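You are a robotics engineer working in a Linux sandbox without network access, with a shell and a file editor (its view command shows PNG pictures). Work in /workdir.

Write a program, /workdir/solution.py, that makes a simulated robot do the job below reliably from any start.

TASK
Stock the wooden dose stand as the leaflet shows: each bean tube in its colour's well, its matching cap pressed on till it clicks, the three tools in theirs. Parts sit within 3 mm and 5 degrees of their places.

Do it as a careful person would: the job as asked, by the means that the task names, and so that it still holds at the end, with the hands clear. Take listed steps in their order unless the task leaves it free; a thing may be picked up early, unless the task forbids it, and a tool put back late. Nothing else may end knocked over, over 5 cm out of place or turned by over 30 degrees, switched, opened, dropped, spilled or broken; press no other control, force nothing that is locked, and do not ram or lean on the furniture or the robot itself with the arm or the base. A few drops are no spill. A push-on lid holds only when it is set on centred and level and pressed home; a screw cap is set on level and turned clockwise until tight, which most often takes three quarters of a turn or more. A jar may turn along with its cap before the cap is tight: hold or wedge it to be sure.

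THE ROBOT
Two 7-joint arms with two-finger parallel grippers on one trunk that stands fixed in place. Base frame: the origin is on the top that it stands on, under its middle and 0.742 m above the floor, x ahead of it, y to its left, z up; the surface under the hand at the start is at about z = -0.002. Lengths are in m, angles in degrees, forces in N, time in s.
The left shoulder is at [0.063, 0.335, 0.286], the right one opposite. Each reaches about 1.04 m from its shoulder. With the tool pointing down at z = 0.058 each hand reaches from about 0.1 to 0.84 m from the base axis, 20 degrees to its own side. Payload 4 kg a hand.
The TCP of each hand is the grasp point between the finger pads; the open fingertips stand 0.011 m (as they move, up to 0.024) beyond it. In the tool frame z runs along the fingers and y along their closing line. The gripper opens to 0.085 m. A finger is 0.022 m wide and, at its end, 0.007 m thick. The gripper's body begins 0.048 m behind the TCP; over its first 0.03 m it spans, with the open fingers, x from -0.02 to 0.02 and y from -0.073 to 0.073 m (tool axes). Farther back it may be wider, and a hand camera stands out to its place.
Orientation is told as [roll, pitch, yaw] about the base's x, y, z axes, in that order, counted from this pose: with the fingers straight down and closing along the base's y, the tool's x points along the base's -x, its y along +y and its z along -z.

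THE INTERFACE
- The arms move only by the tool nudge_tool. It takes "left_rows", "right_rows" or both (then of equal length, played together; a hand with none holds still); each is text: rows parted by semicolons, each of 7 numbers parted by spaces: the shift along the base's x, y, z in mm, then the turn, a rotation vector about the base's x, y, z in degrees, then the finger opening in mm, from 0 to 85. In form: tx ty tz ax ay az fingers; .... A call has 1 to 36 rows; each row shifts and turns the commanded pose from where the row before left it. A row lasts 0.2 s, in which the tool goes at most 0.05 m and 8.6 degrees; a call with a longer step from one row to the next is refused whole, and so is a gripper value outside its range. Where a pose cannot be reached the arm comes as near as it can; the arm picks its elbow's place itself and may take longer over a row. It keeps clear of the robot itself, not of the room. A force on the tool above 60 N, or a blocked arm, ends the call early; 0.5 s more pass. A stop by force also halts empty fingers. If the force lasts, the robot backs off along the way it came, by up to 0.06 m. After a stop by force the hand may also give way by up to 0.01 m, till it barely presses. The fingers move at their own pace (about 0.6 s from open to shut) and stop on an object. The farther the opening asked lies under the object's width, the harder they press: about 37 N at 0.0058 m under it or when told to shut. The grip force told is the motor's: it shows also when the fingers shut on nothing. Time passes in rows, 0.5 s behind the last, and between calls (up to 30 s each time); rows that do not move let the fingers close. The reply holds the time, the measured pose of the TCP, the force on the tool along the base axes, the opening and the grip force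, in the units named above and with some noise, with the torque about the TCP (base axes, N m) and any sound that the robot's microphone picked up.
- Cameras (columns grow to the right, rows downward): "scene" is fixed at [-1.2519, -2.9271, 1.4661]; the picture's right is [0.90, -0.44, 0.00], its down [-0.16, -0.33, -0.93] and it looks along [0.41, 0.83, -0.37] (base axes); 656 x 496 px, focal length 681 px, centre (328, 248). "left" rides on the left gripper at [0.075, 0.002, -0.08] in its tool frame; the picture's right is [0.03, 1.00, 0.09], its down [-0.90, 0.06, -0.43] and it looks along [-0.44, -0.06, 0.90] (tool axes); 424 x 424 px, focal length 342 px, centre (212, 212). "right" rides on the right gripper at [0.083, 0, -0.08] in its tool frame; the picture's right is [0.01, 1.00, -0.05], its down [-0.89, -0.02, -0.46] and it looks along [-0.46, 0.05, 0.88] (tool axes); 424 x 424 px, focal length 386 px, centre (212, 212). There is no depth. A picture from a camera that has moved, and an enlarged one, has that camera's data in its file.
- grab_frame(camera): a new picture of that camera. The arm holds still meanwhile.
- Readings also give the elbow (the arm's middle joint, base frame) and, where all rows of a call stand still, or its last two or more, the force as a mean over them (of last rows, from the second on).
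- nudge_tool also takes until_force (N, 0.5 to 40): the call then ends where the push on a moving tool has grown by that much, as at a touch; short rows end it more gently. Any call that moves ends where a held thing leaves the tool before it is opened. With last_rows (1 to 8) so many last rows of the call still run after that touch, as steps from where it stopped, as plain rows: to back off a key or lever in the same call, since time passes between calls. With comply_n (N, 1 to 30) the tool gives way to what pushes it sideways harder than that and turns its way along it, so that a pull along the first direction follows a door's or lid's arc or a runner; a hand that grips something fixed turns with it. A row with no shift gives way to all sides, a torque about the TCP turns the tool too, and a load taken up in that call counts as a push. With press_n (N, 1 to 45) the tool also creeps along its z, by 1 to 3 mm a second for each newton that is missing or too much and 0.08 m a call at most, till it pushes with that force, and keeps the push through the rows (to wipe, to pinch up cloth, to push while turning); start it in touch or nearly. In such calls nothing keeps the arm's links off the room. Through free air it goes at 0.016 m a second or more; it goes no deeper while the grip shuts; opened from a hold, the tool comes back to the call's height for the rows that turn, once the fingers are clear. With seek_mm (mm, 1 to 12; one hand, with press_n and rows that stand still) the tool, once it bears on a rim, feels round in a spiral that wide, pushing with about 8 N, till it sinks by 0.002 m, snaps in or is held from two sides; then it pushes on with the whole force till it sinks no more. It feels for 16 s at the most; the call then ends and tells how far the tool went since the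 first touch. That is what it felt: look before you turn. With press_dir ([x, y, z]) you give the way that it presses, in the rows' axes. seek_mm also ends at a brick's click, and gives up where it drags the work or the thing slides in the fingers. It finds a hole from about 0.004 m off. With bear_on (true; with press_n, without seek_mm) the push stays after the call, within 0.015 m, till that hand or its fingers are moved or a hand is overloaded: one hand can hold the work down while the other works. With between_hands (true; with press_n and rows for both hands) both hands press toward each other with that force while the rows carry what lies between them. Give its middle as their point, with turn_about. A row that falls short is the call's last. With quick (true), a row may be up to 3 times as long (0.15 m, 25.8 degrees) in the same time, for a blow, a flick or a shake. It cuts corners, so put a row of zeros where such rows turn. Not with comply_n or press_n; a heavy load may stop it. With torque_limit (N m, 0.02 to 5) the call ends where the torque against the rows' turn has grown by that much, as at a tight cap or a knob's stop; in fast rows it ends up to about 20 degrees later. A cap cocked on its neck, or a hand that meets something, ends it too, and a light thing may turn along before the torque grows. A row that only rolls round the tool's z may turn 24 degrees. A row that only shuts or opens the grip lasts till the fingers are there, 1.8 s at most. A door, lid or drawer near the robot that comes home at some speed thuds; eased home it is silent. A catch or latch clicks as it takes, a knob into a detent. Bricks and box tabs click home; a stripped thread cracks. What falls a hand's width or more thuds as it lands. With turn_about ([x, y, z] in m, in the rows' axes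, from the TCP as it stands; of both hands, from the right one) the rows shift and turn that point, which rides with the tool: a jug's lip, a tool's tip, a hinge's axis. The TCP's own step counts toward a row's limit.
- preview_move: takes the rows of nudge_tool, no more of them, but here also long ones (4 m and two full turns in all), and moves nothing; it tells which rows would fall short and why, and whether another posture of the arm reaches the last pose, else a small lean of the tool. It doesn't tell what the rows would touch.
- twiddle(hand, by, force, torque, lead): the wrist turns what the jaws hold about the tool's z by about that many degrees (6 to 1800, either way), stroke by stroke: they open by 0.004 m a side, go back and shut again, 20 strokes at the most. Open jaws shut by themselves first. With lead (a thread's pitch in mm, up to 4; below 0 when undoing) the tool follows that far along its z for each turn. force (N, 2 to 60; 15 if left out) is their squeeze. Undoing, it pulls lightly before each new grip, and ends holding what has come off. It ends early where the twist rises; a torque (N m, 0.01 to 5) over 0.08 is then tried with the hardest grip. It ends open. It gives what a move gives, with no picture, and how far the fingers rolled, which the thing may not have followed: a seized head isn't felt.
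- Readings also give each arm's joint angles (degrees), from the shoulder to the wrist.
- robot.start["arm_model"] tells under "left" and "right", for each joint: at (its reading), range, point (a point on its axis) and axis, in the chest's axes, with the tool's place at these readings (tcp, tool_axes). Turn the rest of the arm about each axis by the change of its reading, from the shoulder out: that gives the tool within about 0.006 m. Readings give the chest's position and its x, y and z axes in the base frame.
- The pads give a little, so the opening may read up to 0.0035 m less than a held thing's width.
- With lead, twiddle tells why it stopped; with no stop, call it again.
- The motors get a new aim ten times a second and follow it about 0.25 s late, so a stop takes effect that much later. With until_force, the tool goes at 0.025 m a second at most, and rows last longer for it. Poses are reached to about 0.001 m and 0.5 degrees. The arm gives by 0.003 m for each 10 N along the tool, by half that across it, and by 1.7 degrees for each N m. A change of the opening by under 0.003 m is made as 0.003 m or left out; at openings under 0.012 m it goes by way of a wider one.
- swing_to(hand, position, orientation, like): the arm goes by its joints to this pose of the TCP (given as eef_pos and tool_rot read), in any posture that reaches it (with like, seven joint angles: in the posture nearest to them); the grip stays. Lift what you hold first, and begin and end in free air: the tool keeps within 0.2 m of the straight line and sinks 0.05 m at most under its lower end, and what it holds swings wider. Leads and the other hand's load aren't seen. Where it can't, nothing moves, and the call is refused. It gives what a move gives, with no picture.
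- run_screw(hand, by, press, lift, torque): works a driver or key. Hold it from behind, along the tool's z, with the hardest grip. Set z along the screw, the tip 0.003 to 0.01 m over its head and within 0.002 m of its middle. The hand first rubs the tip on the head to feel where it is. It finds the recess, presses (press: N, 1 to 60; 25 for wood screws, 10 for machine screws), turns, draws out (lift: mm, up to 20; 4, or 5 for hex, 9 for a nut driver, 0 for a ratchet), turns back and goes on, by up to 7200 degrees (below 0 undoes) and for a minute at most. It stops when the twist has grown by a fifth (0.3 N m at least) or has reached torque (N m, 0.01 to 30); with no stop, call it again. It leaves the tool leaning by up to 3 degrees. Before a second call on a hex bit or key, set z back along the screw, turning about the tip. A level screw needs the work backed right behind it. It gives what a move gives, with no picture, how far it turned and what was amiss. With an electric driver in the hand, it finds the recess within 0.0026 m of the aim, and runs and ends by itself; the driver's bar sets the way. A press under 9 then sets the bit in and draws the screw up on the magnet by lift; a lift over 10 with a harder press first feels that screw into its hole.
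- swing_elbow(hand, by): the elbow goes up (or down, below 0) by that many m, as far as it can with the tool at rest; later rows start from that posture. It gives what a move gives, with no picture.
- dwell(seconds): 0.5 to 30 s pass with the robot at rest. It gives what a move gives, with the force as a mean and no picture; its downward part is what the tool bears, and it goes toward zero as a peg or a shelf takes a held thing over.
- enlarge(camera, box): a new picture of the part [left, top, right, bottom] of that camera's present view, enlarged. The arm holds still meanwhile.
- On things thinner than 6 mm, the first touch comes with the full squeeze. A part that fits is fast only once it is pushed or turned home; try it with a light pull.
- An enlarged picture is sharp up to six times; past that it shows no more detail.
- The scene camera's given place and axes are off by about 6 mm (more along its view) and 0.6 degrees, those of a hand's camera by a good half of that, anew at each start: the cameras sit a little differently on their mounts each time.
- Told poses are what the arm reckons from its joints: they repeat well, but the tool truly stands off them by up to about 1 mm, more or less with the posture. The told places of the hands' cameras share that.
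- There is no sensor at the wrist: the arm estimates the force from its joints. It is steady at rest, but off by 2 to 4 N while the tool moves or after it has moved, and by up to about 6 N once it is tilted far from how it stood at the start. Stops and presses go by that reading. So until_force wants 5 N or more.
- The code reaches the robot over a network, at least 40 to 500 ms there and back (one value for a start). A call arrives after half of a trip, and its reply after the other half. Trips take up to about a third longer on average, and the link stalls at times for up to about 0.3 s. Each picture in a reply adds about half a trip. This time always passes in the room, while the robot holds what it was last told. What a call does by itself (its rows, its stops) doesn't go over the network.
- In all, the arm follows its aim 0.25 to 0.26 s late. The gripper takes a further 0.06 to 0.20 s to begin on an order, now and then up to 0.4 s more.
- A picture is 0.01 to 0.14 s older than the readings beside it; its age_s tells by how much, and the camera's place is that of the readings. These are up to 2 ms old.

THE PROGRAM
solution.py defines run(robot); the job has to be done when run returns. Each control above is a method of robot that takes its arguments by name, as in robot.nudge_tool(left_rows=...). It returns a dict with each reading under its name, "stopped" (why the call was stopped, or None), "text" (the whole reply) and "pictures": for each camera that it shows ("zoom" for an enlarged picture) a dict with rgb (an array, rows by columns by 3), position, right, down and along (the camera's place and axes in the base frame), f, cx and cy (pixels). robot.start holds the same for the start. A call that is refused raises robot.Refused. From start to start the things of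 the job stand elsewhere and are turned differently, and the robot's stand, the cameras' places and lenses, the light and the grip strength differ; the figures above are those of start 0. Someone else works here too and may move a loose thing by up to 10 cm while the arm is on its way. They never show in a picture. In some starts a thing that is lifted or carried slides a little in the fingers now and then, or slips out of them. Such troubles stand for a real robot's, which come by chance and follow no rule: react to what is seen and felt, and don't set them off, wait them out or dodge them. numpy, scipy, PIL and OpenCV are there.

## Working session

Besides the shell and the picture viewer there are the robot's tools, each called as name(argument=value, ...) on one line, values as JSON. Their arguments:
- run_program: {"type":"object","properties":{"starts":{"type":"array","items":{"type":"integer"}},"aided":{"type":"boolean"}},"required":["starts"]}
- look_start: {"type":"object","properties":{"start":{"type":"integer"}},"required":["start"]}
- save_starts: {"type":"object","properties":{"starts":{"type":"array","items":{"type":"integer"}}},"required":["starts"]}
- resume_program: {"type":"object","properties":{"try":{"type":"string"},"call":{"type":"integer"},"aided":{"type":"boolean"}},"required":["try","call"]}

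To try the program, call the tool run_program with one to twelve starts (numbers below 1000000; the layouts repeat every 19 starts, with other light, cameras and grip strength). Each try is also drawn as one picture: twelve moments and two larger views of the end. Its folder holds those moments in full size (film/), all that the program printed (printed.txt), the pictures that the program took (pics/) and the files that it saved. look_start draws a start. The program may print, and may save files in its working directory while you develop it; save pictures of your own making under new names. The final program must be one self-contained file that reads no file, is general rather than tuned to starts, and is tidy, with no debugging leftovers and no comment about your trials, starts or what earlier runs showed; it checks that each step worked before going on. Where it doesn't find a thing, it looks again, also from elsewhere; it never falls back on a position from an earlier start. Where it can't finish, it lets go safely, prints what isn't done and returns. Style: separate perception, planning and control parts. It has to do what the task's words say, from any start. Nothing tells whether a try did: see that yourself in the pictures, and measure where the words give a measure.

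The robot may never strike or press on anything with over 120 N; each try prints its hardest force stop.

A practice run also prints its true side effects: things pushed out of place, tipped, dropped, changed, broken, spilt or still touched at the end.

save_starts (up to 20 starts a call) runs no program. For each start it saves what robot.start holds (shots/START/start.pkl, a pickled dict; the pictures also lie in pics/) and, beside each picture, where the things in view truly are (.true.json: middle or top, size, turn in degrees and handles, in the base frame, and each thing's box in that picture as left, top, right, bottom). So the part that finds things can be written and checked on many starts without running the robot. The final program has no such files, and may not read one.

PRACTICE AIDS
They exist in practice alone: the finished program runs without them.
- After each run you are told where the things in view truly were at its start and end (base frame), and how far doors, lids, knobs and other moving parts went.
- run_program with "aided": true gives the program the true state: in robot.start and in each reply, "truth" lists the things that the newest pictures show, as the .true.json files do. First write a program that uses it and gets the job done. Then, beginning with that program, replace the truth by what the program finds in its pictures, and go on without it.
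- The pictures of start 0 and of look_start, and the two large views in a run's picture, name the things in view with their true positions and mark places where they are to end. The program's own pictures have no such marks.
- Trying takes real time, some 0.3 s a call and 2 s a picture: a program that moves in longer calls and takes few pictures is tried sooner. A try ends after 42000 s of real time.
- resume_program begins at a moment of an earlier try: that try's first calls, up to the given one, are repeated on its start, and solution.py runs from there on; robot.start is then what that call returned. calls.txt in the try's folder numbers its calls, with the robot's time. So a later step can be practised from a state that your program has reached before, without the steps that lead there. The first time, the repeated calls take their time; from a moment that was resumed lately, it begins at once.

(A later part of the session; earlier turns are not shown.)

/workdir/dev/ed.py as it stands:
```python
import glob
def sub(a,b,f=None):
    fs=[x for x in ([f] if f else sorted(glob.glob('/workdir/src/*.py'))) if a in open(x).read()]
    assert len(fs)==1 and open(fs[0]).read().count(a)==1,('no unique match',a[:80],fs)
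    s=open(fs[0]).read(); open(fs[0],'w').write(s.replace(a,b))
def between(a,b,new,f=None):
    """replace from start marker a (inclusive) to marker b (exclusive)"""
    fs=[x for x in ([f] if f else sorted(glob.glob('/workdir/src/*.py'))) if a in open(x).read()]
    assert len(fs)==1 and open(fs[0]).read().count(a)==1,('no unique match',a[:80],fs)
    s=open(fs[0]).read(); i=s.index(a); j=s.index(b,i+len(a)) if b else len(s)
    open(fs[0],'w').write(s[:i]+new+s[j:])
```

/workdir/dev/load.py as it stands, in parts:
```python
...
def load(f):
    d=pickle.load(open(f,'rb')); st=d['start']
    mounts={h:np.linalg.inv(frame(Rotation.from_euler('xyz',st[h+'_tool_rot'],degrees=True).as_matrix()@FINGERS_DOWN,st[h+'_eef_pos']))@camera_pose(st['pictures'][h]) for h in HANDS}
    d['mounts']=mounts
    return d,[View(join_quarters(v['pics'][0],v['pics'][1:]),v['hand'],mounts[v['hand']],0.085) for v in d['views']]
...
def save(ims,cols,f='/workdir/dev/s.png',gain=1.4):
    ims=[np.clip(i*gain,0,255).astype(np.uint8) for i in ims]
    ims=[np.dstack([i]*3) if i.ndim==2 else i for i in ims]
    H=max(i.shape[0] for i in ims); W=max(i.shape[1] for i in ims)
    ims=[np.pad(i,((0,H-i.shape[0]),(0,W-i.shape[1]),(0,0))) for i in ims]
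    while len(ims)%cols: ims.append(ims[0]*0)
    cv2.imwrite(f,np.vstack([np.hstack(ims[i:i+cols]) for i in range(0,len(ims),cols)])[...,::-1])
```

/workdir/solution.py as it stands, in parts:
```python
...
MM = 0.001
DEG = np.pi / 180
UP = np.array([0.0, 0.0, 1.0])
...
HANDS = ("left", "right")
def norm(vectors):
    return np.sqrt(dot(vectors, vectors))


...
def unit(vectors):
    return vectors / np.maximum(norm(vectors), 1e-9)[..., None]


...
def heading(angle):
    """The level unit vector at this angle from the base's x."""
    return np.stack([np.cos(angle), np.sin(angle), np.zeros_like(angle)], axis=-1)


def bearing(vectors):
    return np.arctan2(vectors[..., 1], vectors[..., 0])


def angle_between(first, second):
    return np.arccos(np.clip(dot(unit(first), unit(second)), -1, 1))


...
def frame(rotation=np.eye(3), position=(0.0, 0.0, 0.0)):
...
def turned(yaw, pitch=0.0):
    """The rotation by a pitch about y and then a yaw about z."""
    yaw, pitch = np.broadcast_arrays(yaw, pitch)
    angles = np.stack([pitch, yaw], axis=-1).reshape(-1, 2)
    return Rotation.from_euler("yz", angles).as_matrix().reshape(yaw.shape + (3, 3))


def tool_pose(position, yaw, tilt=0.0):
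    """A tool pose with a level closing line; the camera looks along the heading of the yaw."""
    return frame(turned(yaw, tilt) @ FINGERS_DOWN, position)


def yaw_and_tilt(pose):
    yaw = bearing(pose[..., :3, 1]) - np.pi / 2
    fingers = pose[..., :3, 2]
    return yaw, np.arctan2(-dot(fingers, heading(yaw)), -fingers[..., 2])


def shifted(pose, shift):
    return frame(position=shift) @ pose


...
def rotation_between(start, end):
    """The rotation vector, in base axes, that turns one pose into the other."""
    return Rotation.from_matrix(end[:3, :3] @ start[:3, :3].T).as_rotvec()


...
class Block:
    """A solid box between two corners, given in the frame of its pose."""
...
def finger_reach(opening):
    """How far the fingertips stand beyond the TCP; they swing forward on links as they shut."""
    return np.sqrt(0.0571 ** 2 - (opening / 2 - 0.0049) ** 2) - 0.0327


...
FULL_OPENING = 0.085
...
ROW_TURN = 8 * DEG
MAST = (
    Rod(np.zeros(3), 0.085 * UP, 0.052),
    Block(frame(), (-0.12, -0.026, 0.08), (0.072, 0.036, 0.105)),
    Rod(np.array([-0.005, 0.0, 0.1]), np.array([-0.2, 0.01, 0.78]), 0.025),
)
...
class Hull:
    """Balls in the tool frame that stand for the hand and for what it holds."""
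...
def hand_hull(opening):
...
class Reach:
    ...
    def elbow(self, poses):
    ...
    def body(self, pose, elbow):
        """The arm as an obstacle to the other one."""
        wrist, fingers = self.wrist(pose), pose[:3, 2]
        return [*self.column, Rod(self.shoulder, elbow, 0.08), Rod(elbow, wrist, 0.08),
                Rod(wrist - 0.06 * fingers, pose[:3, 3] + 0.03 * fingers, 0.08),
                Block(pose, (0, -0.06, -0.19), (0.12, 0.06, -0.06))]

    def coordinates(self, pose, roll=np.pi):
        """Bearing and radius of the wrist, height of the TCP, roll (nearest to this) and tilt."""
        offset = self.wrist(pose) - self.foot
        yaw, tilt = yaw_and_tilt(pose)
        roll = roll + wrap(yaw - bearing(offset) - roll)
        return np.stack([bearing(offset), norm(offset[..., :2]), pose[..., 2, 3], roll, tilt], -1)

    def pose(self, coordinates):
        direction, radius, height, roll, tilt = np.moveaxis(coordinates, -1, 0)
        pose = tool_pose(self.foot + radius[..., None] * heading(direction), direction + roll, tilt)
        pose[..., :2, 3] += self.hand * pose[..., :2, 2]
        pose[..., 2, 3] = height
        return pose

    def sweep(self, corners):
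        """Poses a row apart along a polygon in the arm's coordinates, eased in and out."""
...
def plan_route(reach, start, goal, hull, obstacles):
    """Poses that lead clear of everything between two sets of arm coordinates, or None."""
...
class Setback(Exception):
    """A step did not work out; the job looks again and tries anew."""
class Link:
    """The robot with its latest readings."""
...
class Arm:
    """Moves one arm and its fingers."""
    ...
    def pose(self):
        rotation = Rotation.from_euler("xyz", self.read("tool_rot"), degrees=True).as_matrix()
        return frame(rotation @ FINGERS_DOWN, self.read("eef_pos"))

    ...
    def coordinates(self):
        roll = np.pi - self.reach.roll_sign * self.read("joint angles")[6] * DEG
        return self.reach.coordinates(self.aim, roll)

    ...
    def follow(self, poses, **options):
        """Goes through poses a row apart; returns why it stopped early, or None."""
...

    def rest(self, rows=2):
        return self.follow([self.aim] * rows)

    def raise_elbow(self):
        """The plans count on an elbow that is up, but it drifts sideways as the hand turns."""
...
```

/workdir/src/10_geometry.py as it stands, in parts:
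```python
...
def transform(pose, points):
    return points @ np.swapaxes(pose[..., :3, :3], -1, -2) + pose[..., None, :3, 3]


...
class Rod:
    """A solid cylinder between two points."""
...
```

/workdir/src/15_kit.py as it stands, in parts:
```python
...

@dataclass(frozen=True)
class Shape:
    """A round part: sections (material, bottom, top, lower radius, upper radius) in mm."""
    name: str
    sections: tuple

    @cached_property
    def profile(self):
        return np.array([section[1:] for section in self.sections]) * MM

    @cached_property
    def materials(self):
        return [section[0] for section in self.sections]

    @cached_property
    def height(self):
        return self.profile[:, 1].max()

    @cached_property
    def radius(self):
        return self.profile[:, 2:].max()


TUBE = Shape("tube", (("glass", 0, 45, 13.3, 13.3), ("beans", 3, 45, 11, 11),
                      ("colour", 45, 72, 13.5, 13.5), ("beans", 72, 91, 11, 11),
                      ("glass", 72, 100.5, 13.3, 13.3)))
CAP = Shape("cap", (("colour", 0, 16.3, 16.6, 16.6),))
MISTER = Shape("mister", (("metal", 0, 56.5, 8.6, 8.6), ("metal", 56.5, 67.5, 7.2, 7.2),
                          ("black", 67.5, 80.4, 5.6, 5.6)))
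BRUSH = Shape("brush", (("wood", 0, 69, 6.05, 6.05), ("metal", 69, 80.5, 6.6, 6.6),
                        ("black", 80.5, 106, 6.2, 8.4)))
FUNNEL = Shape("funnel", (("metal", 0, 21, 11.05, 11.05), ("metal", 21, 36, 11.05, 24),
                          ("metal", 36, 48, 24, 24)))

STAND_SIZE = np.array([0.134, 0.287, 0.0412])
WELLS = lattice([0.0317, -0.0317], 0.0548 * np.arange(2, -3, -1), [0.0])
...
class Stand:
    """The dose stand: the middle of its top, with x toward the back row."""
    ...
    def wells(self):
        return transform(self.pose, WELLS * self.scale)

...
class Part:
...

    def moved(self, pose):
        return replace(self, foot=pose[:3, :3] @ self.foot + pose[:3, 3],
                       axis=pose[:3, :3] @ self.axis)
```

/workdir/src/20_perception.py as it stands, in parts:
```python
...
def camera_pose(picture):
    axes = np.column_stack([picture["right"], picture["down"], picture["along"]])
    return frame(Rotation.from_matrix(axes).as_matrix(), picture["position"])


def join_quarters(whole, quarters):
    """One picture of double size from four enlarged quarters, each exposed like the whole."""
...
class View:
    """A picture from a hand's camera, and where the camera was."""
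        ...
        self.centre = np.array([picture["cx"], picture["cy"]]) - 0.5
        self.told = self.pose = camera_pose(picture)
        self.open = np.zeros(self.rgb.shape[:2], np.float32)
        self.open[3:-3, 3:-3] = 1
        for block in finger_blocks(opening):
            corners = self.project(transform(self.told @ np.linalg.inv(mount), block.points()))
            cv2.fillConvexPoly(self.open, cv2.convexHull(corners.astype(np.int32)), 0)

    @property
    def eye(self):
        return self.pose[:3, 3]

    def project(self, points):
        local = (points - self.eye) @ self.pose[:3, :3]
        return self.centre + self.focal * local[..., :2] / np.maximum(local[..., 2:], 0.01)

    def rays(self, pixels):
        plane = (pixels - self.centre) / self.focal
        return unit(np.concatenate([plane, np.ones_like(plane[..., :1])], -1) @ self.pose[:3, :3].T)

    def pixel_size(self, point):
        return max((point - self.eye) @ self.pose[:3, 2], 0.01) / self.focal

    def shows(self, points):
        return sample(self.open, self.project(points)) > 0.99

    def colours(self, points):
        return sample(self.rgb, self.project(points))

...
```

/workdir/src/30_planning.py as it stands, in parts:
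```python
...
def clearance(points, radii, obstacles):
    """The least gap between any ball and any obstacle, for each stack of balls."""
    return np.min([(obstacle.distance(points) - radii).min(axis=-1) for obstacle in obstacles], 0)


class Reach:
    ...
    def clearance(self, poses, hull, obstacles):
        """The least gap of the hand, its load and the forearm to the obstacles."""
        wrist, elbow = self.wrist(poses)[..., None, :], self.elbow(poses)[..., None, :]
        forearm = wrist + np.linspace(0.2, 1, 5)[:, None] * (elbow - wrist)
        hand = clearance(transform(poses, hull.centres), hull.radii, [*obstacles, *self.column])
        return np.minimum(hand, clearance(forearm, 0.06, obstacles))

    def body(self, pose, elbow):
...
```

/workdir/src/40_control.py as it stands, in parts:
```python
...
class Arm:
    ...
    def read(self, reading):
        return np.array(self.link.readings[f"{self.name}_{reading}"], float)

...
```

View /workdir/dev/s.png

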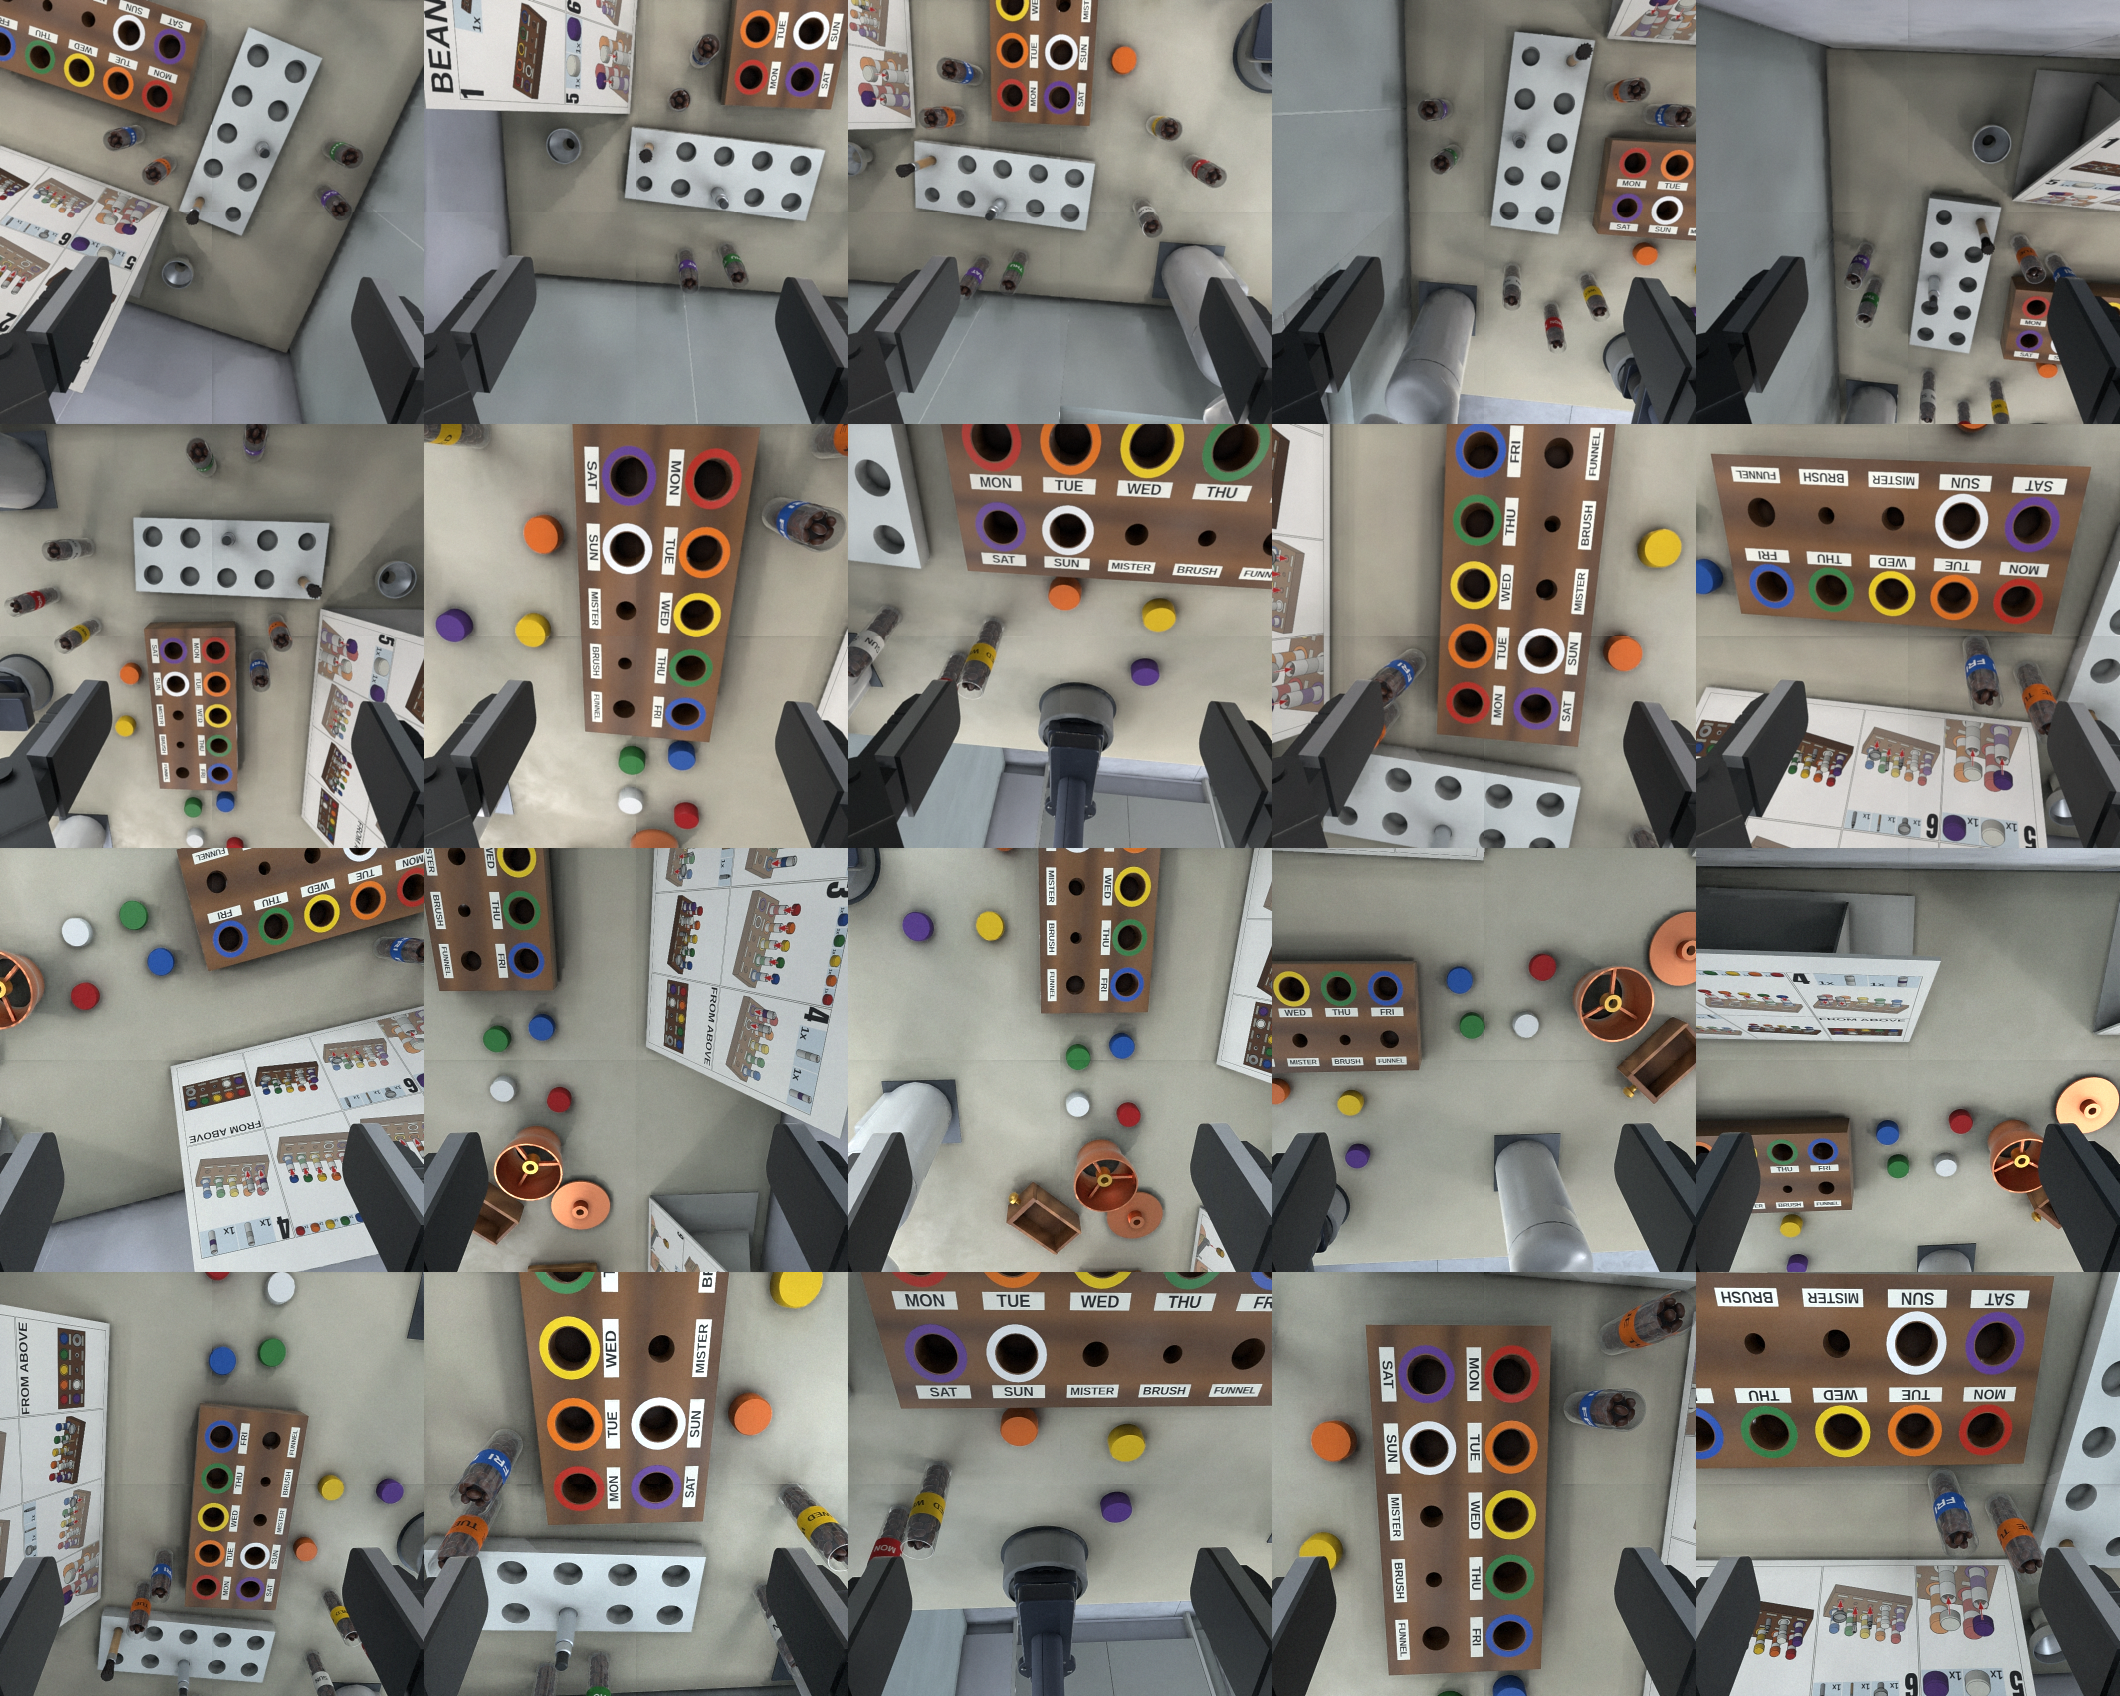

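```bash
cd /workdir && ls shots/0 shots/0/* | head -20; cat > /tmp/a.py <<'E'
import pickle,json,glob,collections
for s in range(19):
    f=glob.glob(f'shots/{s}/**/*scene*.true.json',recursive=True)
    T=json.load(open(f[0])); T=T if isinstance(T,list) else T.get('things',T)
    print(s,dict(collections.Counter(t['name'] for t in T)))
E
python3 /tmp/a.py | cut -c1-260
```

```text
shots/0/start.pkl

shots/0:
pics
start.pkl

shots/0/pics:
000_left.json
000_left.png
000_left.true.json
000_right.json
000_right.png
000_right.true.json
000_scene.json
000_scene.png
000_scene.true.json
0 {'bean tube': 7, 'bean mister': 1, 'grinder brush': 1, 'dosing funnel': 1, 'tube cap': 5, 'dose stand': 1}
1 {'bean tube': 6, 'bean mister': 1, 'grinder brush': 1, 'dosing funnel': 1, 'tube cap': 5, 'leaflet': 1, 'dose stand': 1}
2 {'bean tube': 6, 'bean mister': 1, 'grinder brush': 1, 'dosing funnel': 1, 'tube cap': 5, 'leaflet': 1, 'dose stand': 1}
3 {'bean tube': 6, 'bean mister': 1, 'grinder brush': 1, 'dosing funnel': 1, 'tube cap': 7}
4 {'bean tube': 7, 'bean mister': 1, 'grinder brush': 1, 'dosing funnel': 1, 'tube cap': 6}
5 {'bean tube': 7, 'bean mister': 1, 'grinder brush': 1, 'dosing funnel': 1, 'tube cap': 5, 'tube holder': 1}
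6 {'bean tube': 4, 'grinder brush': 1, 'tube cap': 5, 'dose stand': 1, 'leaflet': 1, 'tube holder': 1, 'copper hopper': 1}
7 {'bean tube': 5, 'bean mister': 1, 'grinder brush': 1, 'dosing funnel': 1, 'tube cap': 6, 'tube holder': 1, 'copper hopper': 1}
8 {'bean tube': 7, 'bean mister': 1, 'grinder brush': 1, 'dosing funnel': 1, 'tube cap': 6}
9 {'bean tube': 7, 'grinder brush': 1, 'dosing funnel': 1, 'tube cap': 5, 'leaflet': 1, 'tube holder': 1}
10 {'bean tube': 7, 'bean mister': 1, 'grinder brush': 1, 'dosing funnel': 1, 'tube cap': 6}
11 {'bean tube': 7, 'bean mister': 1, 'grinder brush': 1, 'dosing funnel': 1, 'tube cap': 6}
12 {'bean tube': 4, 'bean mister': 1, 'grinder brush': 1, 'dosing funnel': 1, 'tube cap': 3, 'tube holder': 1, 'leaflet': 1, 'dose stand': 1, 'copper hopper': 1}
13 {'bean tube': 3, 'grinder brush': 1, 'dosing funnel': 1, 'tube cap': 4, 'tube holder': 1, 'leaflet': 1, 'dose stand': 1, 'copper hopper': 1}
14 {'bean tube': 4, 'bean mister': 1, 'grinder brush': 1, 'dosing funnel': 1, 'tube cap': 4, 'leaflet': 1, 'dose stand': 1, 'tube holder': 1, 'copper hopper': 1, 'hopper lid': 1}
15 {'bean tube': 5, 'grinder brush': 1, 'dosing funnel': 1, 'tube cap': 6, 'tube holder': 1, 'leaflet': 1, 'dose stand': 1}
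16 {'bean tube': 7, 'bean mister': 1, 'grinder brush': 1, 'dosing funnel': 1, 'tube cap': 4, 'leaflet': 1, 'dose stand': 1}
17 {'bean tube': 6, 'bean mister': 1, 'grinder brush': 1, 'dosing funnel': 1, 'tube cap': 5, 'tube holder': 1, 'dose stand': 1}
18 {'bean tube': 6, 'bean mister': 1, 'grinder brush': 1, 'dosing funnel': 1, 'tube cap': 7}
```

```bash
cd /workdir && cat > /tmp/e.py <<'E'
exec(open('/workdir/dev/ed.py').read())
sub('''    name: str
    sections: tuple
''','''    name: str
    sections: tuple
    grip_height: float
    grip_depth: float
''')
sub('''    """A round part: sections (material, bottom, top, lower radius, upper radius) in mm."""
''','''    """A round part: sections (material, bottom, top, lower radius, upper radius) in mm, the
    height at which it is pinched, and how far behind the fingertips."""
''')
between('''TUBE = Shape(''','STAND_SIZE =','''TUBE = Shape("tube", (("glass", 0, 45, 13.3, 13.3), ("beans", 3, 45, 11, 11),
                      ("colour", 45, 72, 13.5, 13.5), ("beans", 72, 91, 11, 11),
                      ("glass", 72, 100.5, 13.3, 13.3)), 0.083, 0.014)
CAP = Shape("cap", (("colour", 0, 16.3, 16.6, 16.6),), 0.009, 0.007)
MISTER = Shape("mister", (("metal", 0, 56.5, 8.6, 8.6), ("metal", 56.5, 67.5, 7.2, 7.2),
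                          ("black", 67.5, 80.4, 5.6, 5.6)), 0.048, 0.011)
BRUSH = Shape("brush", (("wood", 0, 69, 6.05, 6.05), ("metal", 69, 80.5, 6.6, 6.6),
                        ("black", 80.5, 106, 6.2, 8.4)), 0.075, 0.012)
FUNNEL = Shape("funnel", (("metal", 0, 21, 11.05, 11.05), ("metal", 21, 36, 11.05, 24),
                          ("metal", 36, 48, 24, 24)), 0.042, 0.007)

''')
sub('''        return self.profile[:, 2:].max()
''','''        return self.profile[:, 2:].max()

    def radius_at(self, height):
        return max(np.interp(height, row[:2], row[2:], 0, 0) for row in self.profile)
''')
sub('''@dataclass
class Part:''','''@dataclass(eq=False)
class Part:''')
sub('''    def moved(self, pose):''','''    @property
    def top(self):
        return self.at(self.shape.height)

    @property
    def radius(self):
        return self.shape.radius * self.scale

    @property
    def rod(self):
        return Rod(self.foot, self.top, self.radius)

    def moved(self, pose):''')
sub('''        forearm = wrist + np.linspace(0.2, 1, 5)[:, None] * (elbow - wrist)
        hand = clearance(transform(poses, hull.centres), hull.radii, [*obstacles, *self.column])
        return np.minimum(hand, clearance(forearm, 0.06, obstacles))
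''','''        shares = np.linspace(0.2, 1, 5)[:, None]
        links = np.concatenate([end + shares * (elbow - end) for end in (wrist, self.shoulder)], -2)
        hand = clearance(transform(poses, hull.centres), hull.radii, [*obstacles, *self.column])
        return np.minimum(hand, clearance(links, 0.06, obstacles))
''')
sub("The least gap of the hand, its load and the forearm","The least gap of the hand, its load and the arm")
E
python3 /tmp/e.py; cat > /tmp/a.py <<'E'
exec(open('/workdir/dev/load.py').read())
P=pickle.load(open('runs/006_start0/pics.pkl','rb'))
print(len(P))
P4=pickle.load(open('runs/004_start0/pics.pkl','rb')) if glob.glob('runs/004_start0/pics.pkl') else []
P3=pickle.load(open('runs/003_start0/pics.pkl','rb'))
print(len(P4),len(P3))
save([cv2.resize(p['rgb'],(280,280),interpolation=cv2.INTER_AREA) for p in (P3+P4)[:28]],7)
E
rm -f dev/s.png; python3 /tmp/a.py
```

```text
14
14 8
```

View /workdir/dev/s.png

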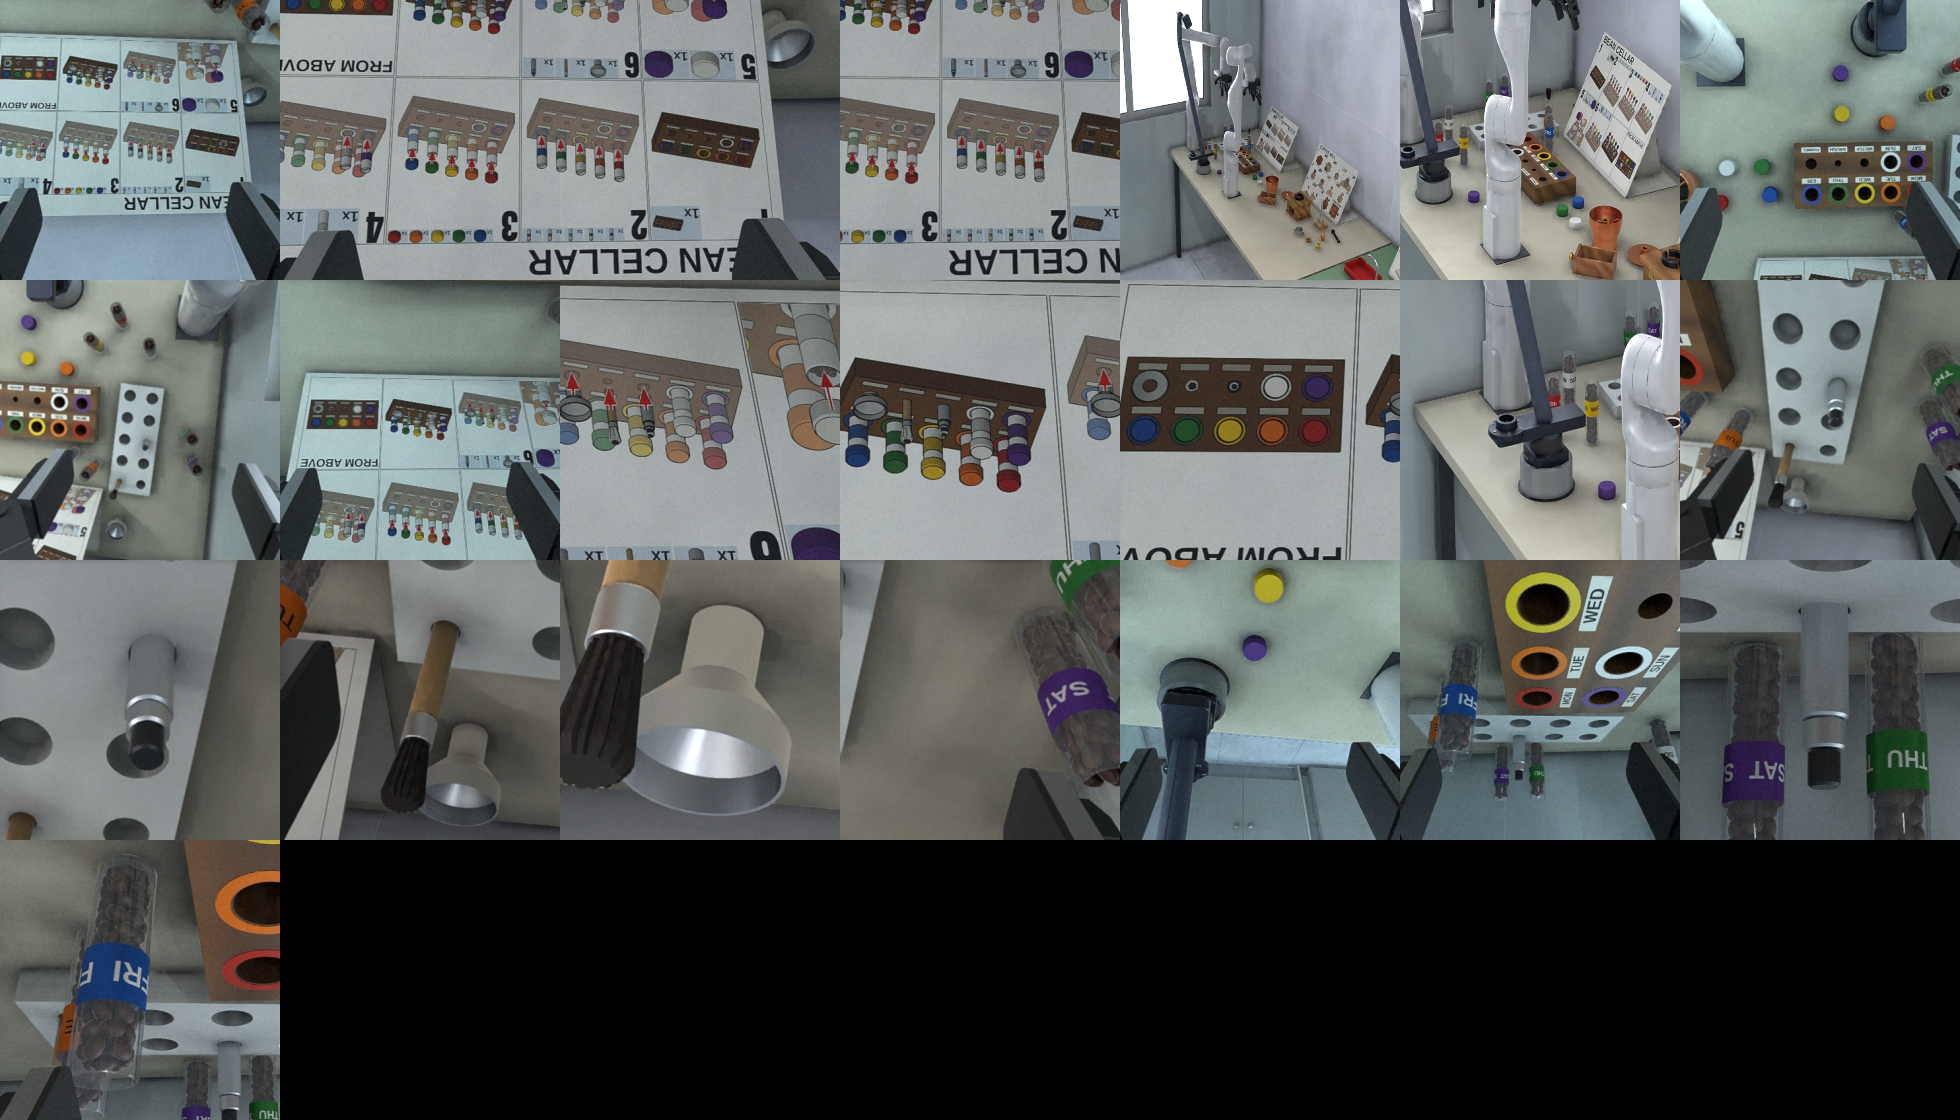

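```bash
cd /workdir && cat > src/31_transfer.py <<'E'
YAWS = np.arange(0, 360, 15) * DEG
TILTS = np.array([0, -12, 12, -24, 24, -36, 36, -48, 48]) * DEG
MARGINS = (9 * MM, 4 * MM)
RELEASE_MARGIN = 4 * MM
AMPLE_GAP = 10 * MM


@dataclass
class Grasp:
    """A pose of the tool at a part, reached and left straight from above."""
    pose: np.ndarray
    opening: float
    rise: float
    merit: float

    @property
    def above(self):
        return shifted(self.pose, self.rise * UP)


def part_hull(part):
    heights = np.linspace(0, part.shape.height, 2 + int(part.shape.height / 0.012))
    across = np.linalg.svd(part.axis[None])[2][1:]
    around = heading(np.arange(0, 360, 30) * DEG)[:, :2] @ across
    return Hull.around(np.vstack([part.at(height) + part.shape.radius_at(height) * part.scale * around
                                  for height in heights]), MM)


def pinch_poses(part, poses, floor):
    """The poses moved so that they pinch the part, with the fingertips off the floor."""
    side, fingers = poses[:, :3, 0], poses[:, :3, 2]
    tips = part.at(part.shape.grip_height) + part.shape.grip_depth * fingers
    tips[:, 2] = np.maximum(tips[:, 2], floor + 2 * MM + 0.011 * np.abs(side[:, 2]))
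    return frame(poses[:, :3, :3], tips - finger_reach(part.grip_width) * fingers)


def upright_tilt(held):
    """The tilt of the tool at which a part, given in the tool frame, stands upright."""
    return np.arctan2(held.axis[0], -held.axis[2])


def setting_poses(held, foot, yaw, tilt):
    """The tool poses that bring the foot of the held part to this point."""
    rotation = tool_pose(foot, yaw, tilt)[..., :3, :3]
    return frame(rotation, foot - rotation @ held.foot)


def rate_grasps(reach, poses, opening, rise, obstacles, floor):
    """Those of the poses that the arm can come down to, the roomiest first."""
    ways = shifted(poses[:, None], np.linspace(0, rise, 4)[:, None] * UP)
    slack = reach.slack(ways).min(axis=1)
    hull = hand_hull(round(opening, 3))
    lowest = (transform(poses, hull.centres)[..., 2] - hull.radii).min(axis=1)
    usable = (slack > 0) & (lowest > floor)
    if not usable.any():
        return []
    gaps = reach.clearance(ways[usable], hull, obstacles).min(axis=1)
    roll = reach.coordinates(poses[usable])[:, 3]
    merits = (np.minimum(gaps / AMPLE_GAP, 1) + 0.1 * np.minimum(gaps / 0.03, 1)
              + 0.2 * np.minimum(slack[usable] / (8 * DEG), 1) - 0.02 * np.abs(roll - np.pi))
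    return [Grasp(poses[usable][index], opening, rise, merits[index])
            for index in np.argsort(-merits) if gaps[index] > 0]


def plan_picks(reach, part, obstacles, floor):
    """Ways to take an upright part, the best first."""
    rise = part.top[2] - part.at(part.shape.grip_height)[2] + part.shape.grip_depth + 0.025
    grasps = []
    for tilt, margin in itertools.product(TILTS, MARGINS):
        cost = 0.6 * abs(tilt) + 0.4 * (margin < MARGINS[0])
        if grasps and grasps[0].merit > 1.2 - cost:
            continue
        poses = pinch_poses(part, tool_pose(part.foot, YAWS, tilt), floor)
        rated = rate_grasps(reach, poses, part.grip_width + 2 * margin, rise, obstacles, floor)
        grasps += [replace(grasp, merit=grasp.merit - cost) for grasp in rated]
        grasps.sort(key=lambda grasp: -grasp.merit)
    return grasps


def plan_settings(reach, held, foot, rise, obstacles, floor):
    """Ways to set a held part upright on this point, the best first."""
    poses = setting_poses(held, foot, YAWS, upright_tilt(held))
    return rate_grasps(reach, poses, held.grip_width + 2 * RELEASE_MARGIN, rise, obstacles, floor)


E
cat > /tmp/e.py <<'E'
exec(open('/workdir/dev/ed.py').read())
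sub('''    @property
    def rod(self):''','''    @property
    def grip_width(self):
        return 2 * self.shape.radius_at(self.shape.grip_height) * self.scale

    @property
    def rod(self):''')
sub('''    def rest(self, rows=2):''','''    def slide(self, goal, step=0.02, **options):
        """Goes straight to a pose nearby."""
        shift, turn = goal[:3, 3] - self.aim[:3, 3], rotation_between(self.aim, goal)
        rows = max(int(np.ceil(max(norm(shift) / step, norm(turn) / ROW_TURN))), 1)
        shares = np.linspace(0, 1, rows + 1)[1:, None]
        rotations = Rotation.from_rotvec(shares * turn).as_matrix() @ self.aim[:3, :3]
        return self.follow(frame(rotations, self.aim[:3, 3] + shares * shift), **options)

    def set_fingers(self, opening):
        self.opening = min(opening, FULL_OPENING)
        return self.rest()

    def rest(self, rows=2):''')
E
python3 /tmp/e.py
cat > dev/phys_run.py <<'E'
import sys,pickle,time
def run(robot):
    sys.stdout=open('log.txt','w',buffering=1); np.set_printoptions(suppress=True,linewidth=200,precision=4)
    link=Link(robot); arms={h:Arm(link,h) for h in HANDS}; rec=[]; truth={}
    def show(a,m,s=None):
        L=link.readings; extra=[l for l in L['text'].split('\n') if not l.startswith(('left_','right_','chest','time_s'))]
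        print('  ',m,L['time_s'],a.read('eef_pos'),'F',a.read('contact_force'),'w',a.read('width'),a.read('grip_force'),s,str(extra)[:200])
    def go(a,c):
        s=a.follow(a.reach.sweep([a.coordinates,c])); a.raise_elbow()
        if s: print('STOP',s)
    def snap(a,tag,boxes=([0,0,424,424],[0,0,212,212],[212,0,424,212],[0,212,212,424],[212,212,424,424])):
        a.rest(1); ps=[]
        for box in boxes:
            r=robot.enlarge(camera=a.name,box=box); ps.append(r['pictures']['zoom'])
            if len(ps)==1: T=r['truth']
        rec.append(dict(hand=a.name,pose=a.pose,pics=ps,truth=T,tag=tag,width=float(a.read('width'))))
        return T
    park={h:np.array([-s*16*DEG,0.30,0.60,np.pi,20*DEG]) for h,s in zip(HANDS,(1,-1))}
    for h in ('right','left'):
        a=arms[h]; c=a.coordinates; c2=c.copy(); c2[2]=0.38; a.follow(a.reach.sweep([c,c2]))
        go(a,a.reach.coordinates(tool_pose([0.33,0.2*np.sign(a.reach.foot[1]),0.39],90*DEG*np.sign(a.reach.foot[1]))))
        go(a,park[h]); print(h,a.read('joint angles'),a.reach.slack(a.aim)/DEG)
    for h,s in zip(HANDS,(1,-1)):
        a=arms[h]; snap(a,'park')
        for x,y,z,yaw,tilt in [(0.45,0.17,0.42,90,8),(0.24,0.14,0.42,90,8),(0.35,0.22,0.42,180,8),(0.38,0.18,0.42,265,8)]:
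            go(a,a.reach.coordinates(tool_pose([x,s*y,z],s*yaw*DEG,tilt*DEG)))
            for t in snap(a,'survey'): truth[(t['name'],round(t['centre'][0]*1000),round(t['centre'][1]*1000))]=t
        go(a,park[h])
    T=list(truth.values()); by=lambda n:[t for t in T if t['name']==n]
    st=by('dose stand')[0]; sc=st['size'][0]/0.287; R=turned((st['yaw']+90)*DEG)
    mount={h:np.linalg.inv(r['pose'])@camera_pose(r['pics'][0]) for r in rec for h in [r['hand']]}
    views=[View(join_quarters(r['pics'][0],r['pics'][1:]),r['hand'],mount[r['hand']],0.085) for r in rec]
    stand=Stand(frame(R,np.r_[st['centre'][:2],st['foot_top_z'][1]-0.0004]+R@[0.0065*sc,0,0]),sc)
    floor=stand.table_height
    names={TUBE:'bean tube',CAP:'tube cap',MISTER:'bean mister',BRUSH:'grinder brush',FUNNEL:'dosing funnel'}
    mk=lambda sh,t:Part(sh,sc,np.r_[t['centre'][:2],t['foot_top_z'][0]],UP)
    parts={}
    ref=unit(np.array([[170,35,35],[220,100,30],[220,180,25],[40,120,55],[30,80,170],[95,50,150],[200,200,200.]]))
    for sh in (TUBE,CAP):
        P=[mk(sh,t) for t in by(names[sh])]; C=[]
        for p in P:
            cs=[]
            for v in views:
                q=p.top[None] if sh is CAP else p.at(0.048)+0.0135*heading(bearing(v.eye-p.foot)+np.array([-0.4,0,0.4]))
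                cs+=list(v.colours(q)[v.shows(q)])
            C.append(np.percentile(angle_between(np.array(cs)[:,None],ref),40,axis=0))
        for i,j in zip(*linear_sum_assignment(np.array(C))): P[i].well=j; parts[sh,j]=P[i]
    for sh,j in ((MISTER,7),(BRUSH,8),(FUNNEL,9)): parts[sh,j]=mk(sh,by(names[sh])[0])
    lf=by('leaflet')[0]; L=frame(turned((lf['yaw']+90)*DEG),np.r_[lf['centre'][:2],floor]); w,dp,hh=lf['size']
    L=L@frame(turned(0,np.arctan2(0.13,hh)),(-dp/2-0.005,0,0))
    fixtures=[*MAST,Block(L,(0,-w/2,0),(0.06,w/2,hh*1.14)),Block(frame(),(-1,max(0.415,max(p.foot[1] for p in parts.values())+0.06),-1),(2,2,2)),Block(frame(),(0.69,-2,-1),(2,2,2))]
    for n in ('copper hopper',):
        for t in by(n): fixtures.append(Rod(np.r_[t['centre'][:2],0],np.r_[t['centre'][:2],0.07],0.047))
    def travel(a,pose,hull,obs):
        r=plan_route(a.reach,a.coordinates,a.reach.coordinates(pose),hull,obs)
        if r is None: raise Setback('no route')
        s=a.follow(r); print('   route',len(r),'zmax %.3f'%r[:,2,3].max(),'elbow %.3f'%norm(a.read("elbow") - a.reach.elbow(a.pose)))
        if s: show(a,'travel',s); raise Setback(s)
    def near(TT,sh,pt):
        c=[t for t in TT if t['name']==names[sh]]
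        return min(c,key=lambda t:norm(np.array(t['centre'])-pt)) if c else None
    order=[(TUBE,i) for i in range(5)]+[(CAP,i) for i in range(5)]+[(TUBE,5),(TUBE,6),(CAP,5),(CAP,6),(FUNNEL,9),(BRUSH,8),(MISTER,7)]
    last=None
    for sh,j in order:
        if (sh,j) not in parts: continue
        p=parts[sh,j]; a=arms['right' if sh is CAP else 'left']; b=arms['left' if sh is CAP else 'right']; print('==',sh.name,j,p.foot); tag=f'{sh.name}{j}'
        try:
            if last is b:
                travel(b,b.reach.pose(park[b.name]),hand_hull(0.05),[*fixtures,*a.reach.body(a.pose,a.read('elbow'))]); b.raise_elbow()
            last=a
            obs=[stand.block,*fixtures,*[q.rod for q in parts.values() if q is not p],*b.reach.body(b.pose,b.read('elbow'))]
            for k in range(3):
                t0=time.time(); G=plan_picks(a.reach,p,obs,floor)
                if not G: raise Setback('no grasp')
                g=G[0]; print('   grasp',np.array(yaw_and_tilt(g.pose))/DEG,g.merit,time.time()-t0)
                a.opening=g.opening; travel(a,g.above,hand_hull(round(g.opening,3)),obs+[p.rod])
                t=near(snap(a,tag+' hover'),sh,p.middle)
                if t and norm(np.array(t['centre'][:2])-p.foot[:2])>0.002: print('   MOVED',t); p.foot=mk(sh,t).foot
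                else: break
            s=a.slide(g.pose,0.005,until_force=8); t=near(snap(a,tag+' down'),sh,p.middle); show(a,'down',s); print('    ',t)
            a.set_fingers(0); show(a,'grip'); held=p.moved(np.linalg.inv(a.pose))
            s=a.slide(shifted(g.pose,0.05*UP)); show(a,'lift',s)
            foot=stand.wells[j]-0.028*sc*UP+(0.091*sc*UP if sh is CAP else 0)
            obs2=obs if sh is not CAP else [stand.block,*fixtures,*[q.rod for q in parts.values() if q is not p and q is not parts[TUBE,j]],*b.reach.body(b.pose,b.read('elbow'))]
            S=plan_settings(a.reach,held,foot,0.02 if sh is CAP else 0.04,obs2,floor)
            if not S: raise Setback('no setting')
            g=S[0]; print('   set',np.array(yaw_and_tilt(g.pose))/DEG,g.merit)
            travel(a,g.above,hand_hull(round(p.grip_width,3))+part_hull(held),obs)
            TT=snap(a,tag+' over'); t=near(TT,sh,held.moved(a.pose).middle); err=np.array(t['centre'])-held.moved(a.pose).middle; print('   in hand err',err/MM,t['tilt'])
            if sh is CAP: tt=near(TT,TUBE,foot-0.04*UP); print('   tube off',(tt['centre'][:2]-foot[:2])/MM,tt['tilt'])
            s=a.slide(shifted(g.pose,-0.012*UP),0.003,until_force=8); show(a,'insert',s); print('   foot z',(held.moved(a.pose).foot[2]-floor)/MM)
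            if sh is CAP:
                for k in range(12):
                    a.slide(shifted(a.aim,-0.002*UP)); show(a,'press')
                    if 'click' in link.readings['text'] or a.read('contact_force')[2]>45: break
            snap(a,tag+' in')
            p.foot=held.moved(a.pose).foot
            a.set_fingers(g.opening); s=a.slide(shifted(a.aim,0.06*UP)); t=near(snap(a,tag+' after'),sh,p.middle); print('   END',(t['centre'][:2]-foot[:2])/MM,t['tilt'],(np.array(t['foot_top_z'])-floor)/MM,s)
        except Setback as e:
            print('   SETBACK',e); TT=snap(a,tag+' lost'); print([t for t in TT if t['name']==names[sh]])
            a.slide(shifted(a.aim,0.06*UP)); a.set_fingers(0.06)
    pickle.dump(dict(start=robot.start,views=rec,truth=T),open('survey.pkl','wb'))
E
cat src/*.py dev/phys_run.py > solution.py && python3 -c "import solution"
```

```text
(no output)
```

run_program(starts=[0,4], aided=true)

```text
start 0: the program crashed; ended at 54 s after 76 calls; force stops 0; side effects: none; picture: runs/010_start0/film.png
truly, at the start (base frame, m): bean tube middle [0.084, 0.156, 0.049], turned -40.0 degrees; bean tube middle [0.433, 0.103, 0.049], turned -127.0 degrees; bean tube middle [0.144, 0.103, 0.049], turned -107.0 degrees; bean tube middle [0.337, 0.326, 0.049], turned -142.0 degrees; bean tube middle [0.407, 0.047, 0.049], turned 66.0 degrees; bean tube middle [0.401, 0.341, 0.049], turned -41.0 degrees; bean tube middle [0.15, 0.225, 0.049], turned -94.0 degrees; bean mister middle [0.366, 0.229, 0.044], turned -144.0 degrees; grinder brush middle [0.469, 0.169, 0.057], turned -82.0 degrees; dosing funnel middle [0.586, 0.17, 0.022], turned -14.0 degrees; tube cap middle [0.198, 0.021, 0.007], turned -38.0 degrees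; tube cap middle [0.287, -0.25, 0.007], turned 60.0 degrees; tube cap middle [0.348, -0.235, 0.007], turned 13.0 degrees; tube cap middle [0.091, -0.079, 0.007], turned 115.0 degrees; tube cap middle [0.288, -0.322, 0.007], turned -112.0 degrees; dose stand middle [0.305, -0.037, 0.019], turned -90.0 degrees
truly, at the end (base frame, m): bean tube middle [0.084, 0.156, 0.049], turned -40.0 degrees; bean tube middle [0.433, 0.103, 0.049], turned -127.0 degrees; bean tube middle [0.144, 0.103, 0.049], turned -107.0 degrees; bean tube middle [0.337, 0.326, 0.049], turned -142.0 degrees; bean tube middle [0.407, 0.047, 0.049], turned 66.0 degrees; bean tube middle [0.401, 0.341, 0.049], turned -41.0 degrees; bean tube middle [0.15, 0.225, 0.049], turned -94.0 degrees; bean mister middle [0.366, 0.229, 0.044], turned -144.0 degrees; grinder brush middle [0.469, 0.169, 0.057], turned -82.0 degrees; dosing funnel middle [0.586, 0.17, 0.022], turned -14.0 degrees; tube cap middle [0.363, -0.341, 0.007], turned -143.0 degrees; tube cap middle [0.198, 0.021, 0.007], turned -38.0 degrees; tube cap middle [0.178, -0.078, 0.007], turned -97.0 degrees; tube cap middle [0.287, -0.25, 0.007], turned 60.0 degrees; tube cap middle [0.348, -0.235, 0.007], turned 13.0 degrees; tube cap middle [0.091, -0.079, 0.007], turned 115.0 degrees
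Traceback (most recent call last):
  File "solution.py", line 881, in run
    st=by('dose stand')[0]; sc=st['size'][0]/0.287; R=turned((st['yaw']+90)*DEG)
       ~~~~~~~~~~~~~~~~^^^
IndexError: list index out of range

start 4: the program crashed; ended at 66 s after 76 calls; force stops 0; side effects: none; picture: runs/010_start4/film.png
truly, at the start (base frame, m): bean tube middle [0.323, 0.225, 0.048], turned -53.0 degrees; bean tube middle [0.16, 0.376, 0.048], turned -97.0 degrees; bean tube middle [0.438, 0.064, 0.048], turned -176.0 degrees; bean tube middle [0.425, 0.334, 0.054], turned -133.0 degrees; bean tube middle [0.519, 0.406, 0.048], turned -176.0 degrees; bean tube middle [0.149, 0.295, 0.048], turned -176.0 degrees; bean tube middle [0.439, 0.419, 0.048], turned -5.0 degrees; bean mister middle [0.372, 0.334, 0.044], turned -141.0 degrees; grinder brush middle [0.477, 0.28, 0.057], turned -13.0 degrees; dosing funnel middle [0.342, 0.402, 0.022], turned 142.0 degrees; tube cap middle [0.172, -0.023, 0.007], turned 26.0 degrees; tube cap middle [0.429, -0.044, 0.007], turned -36.0 degrees; tube cap middle [0.368, -0.185, 0.007], turned -56.0 degrees; tube cap middle [0.288, -0.142, 0.007], turned -108.0 degrees; tube cap middle [0.211, -0.16, 0.007], turned -162.0 degrees; tube cap middle [0.523, -0.265, 0.007], turned -36.0 degrees
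truly, at the end (base frame, m): bean tube middle [0.323, 0.225, 0.048], turned -53.0 degrees; bean tube middle [0.16, 0.376, 0.048], turned -97.0 degrees; bean tube middle [0.438, 0.064, 0.048], turned -176.0 degrees; bean tube middle [0.425, 0.334, 0.054], turned -133.0 degrees; bean tube middle [0.519, 0.406, 0.048], turned -176.0 degrees; bean tube middle [0.149, 0.295, 0.048], turned -176.0 degrees; bean tube middle [0.439, 0.419, 0.048], turned -5.0 degrees; bean mister middle [0.372, 0.334, 0.044], turned -141.0 degrees; grinder brush middle [0.477, 0.28, 0.057], turned -13.0 degrees; dosing funnel middle [0.342, 0.402, 0.022], turned 142.0 degrees; tube cap middle [0.172, -0.023, 0.007], turned 26.0 degrees; tube cap middle [0.429, -0.044, 0.007], turned -36.0 degrees; tube cap middle [0.368, -0.185, 0.007], turned -56.0 degrees; tube cap middle [0.288, -0.142, 0.007], turned -108.0 degrees; tube cap middle [0.211, -0.16, 0.007], turned -162.0 degrees; tube cap middle [0.523, -0.265, 0.007], turned -36.0 degrees
Traceback (most recent call last):
  File "solution.py", line 881, in run
    st=by('dose stand')[0]; sc=st['size'][0]/0.287; R=turned((st['yaw']+90)*DEG)
       ~~~~~~~~~~~~~~~~^^^
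IndexError: list index out of range
```

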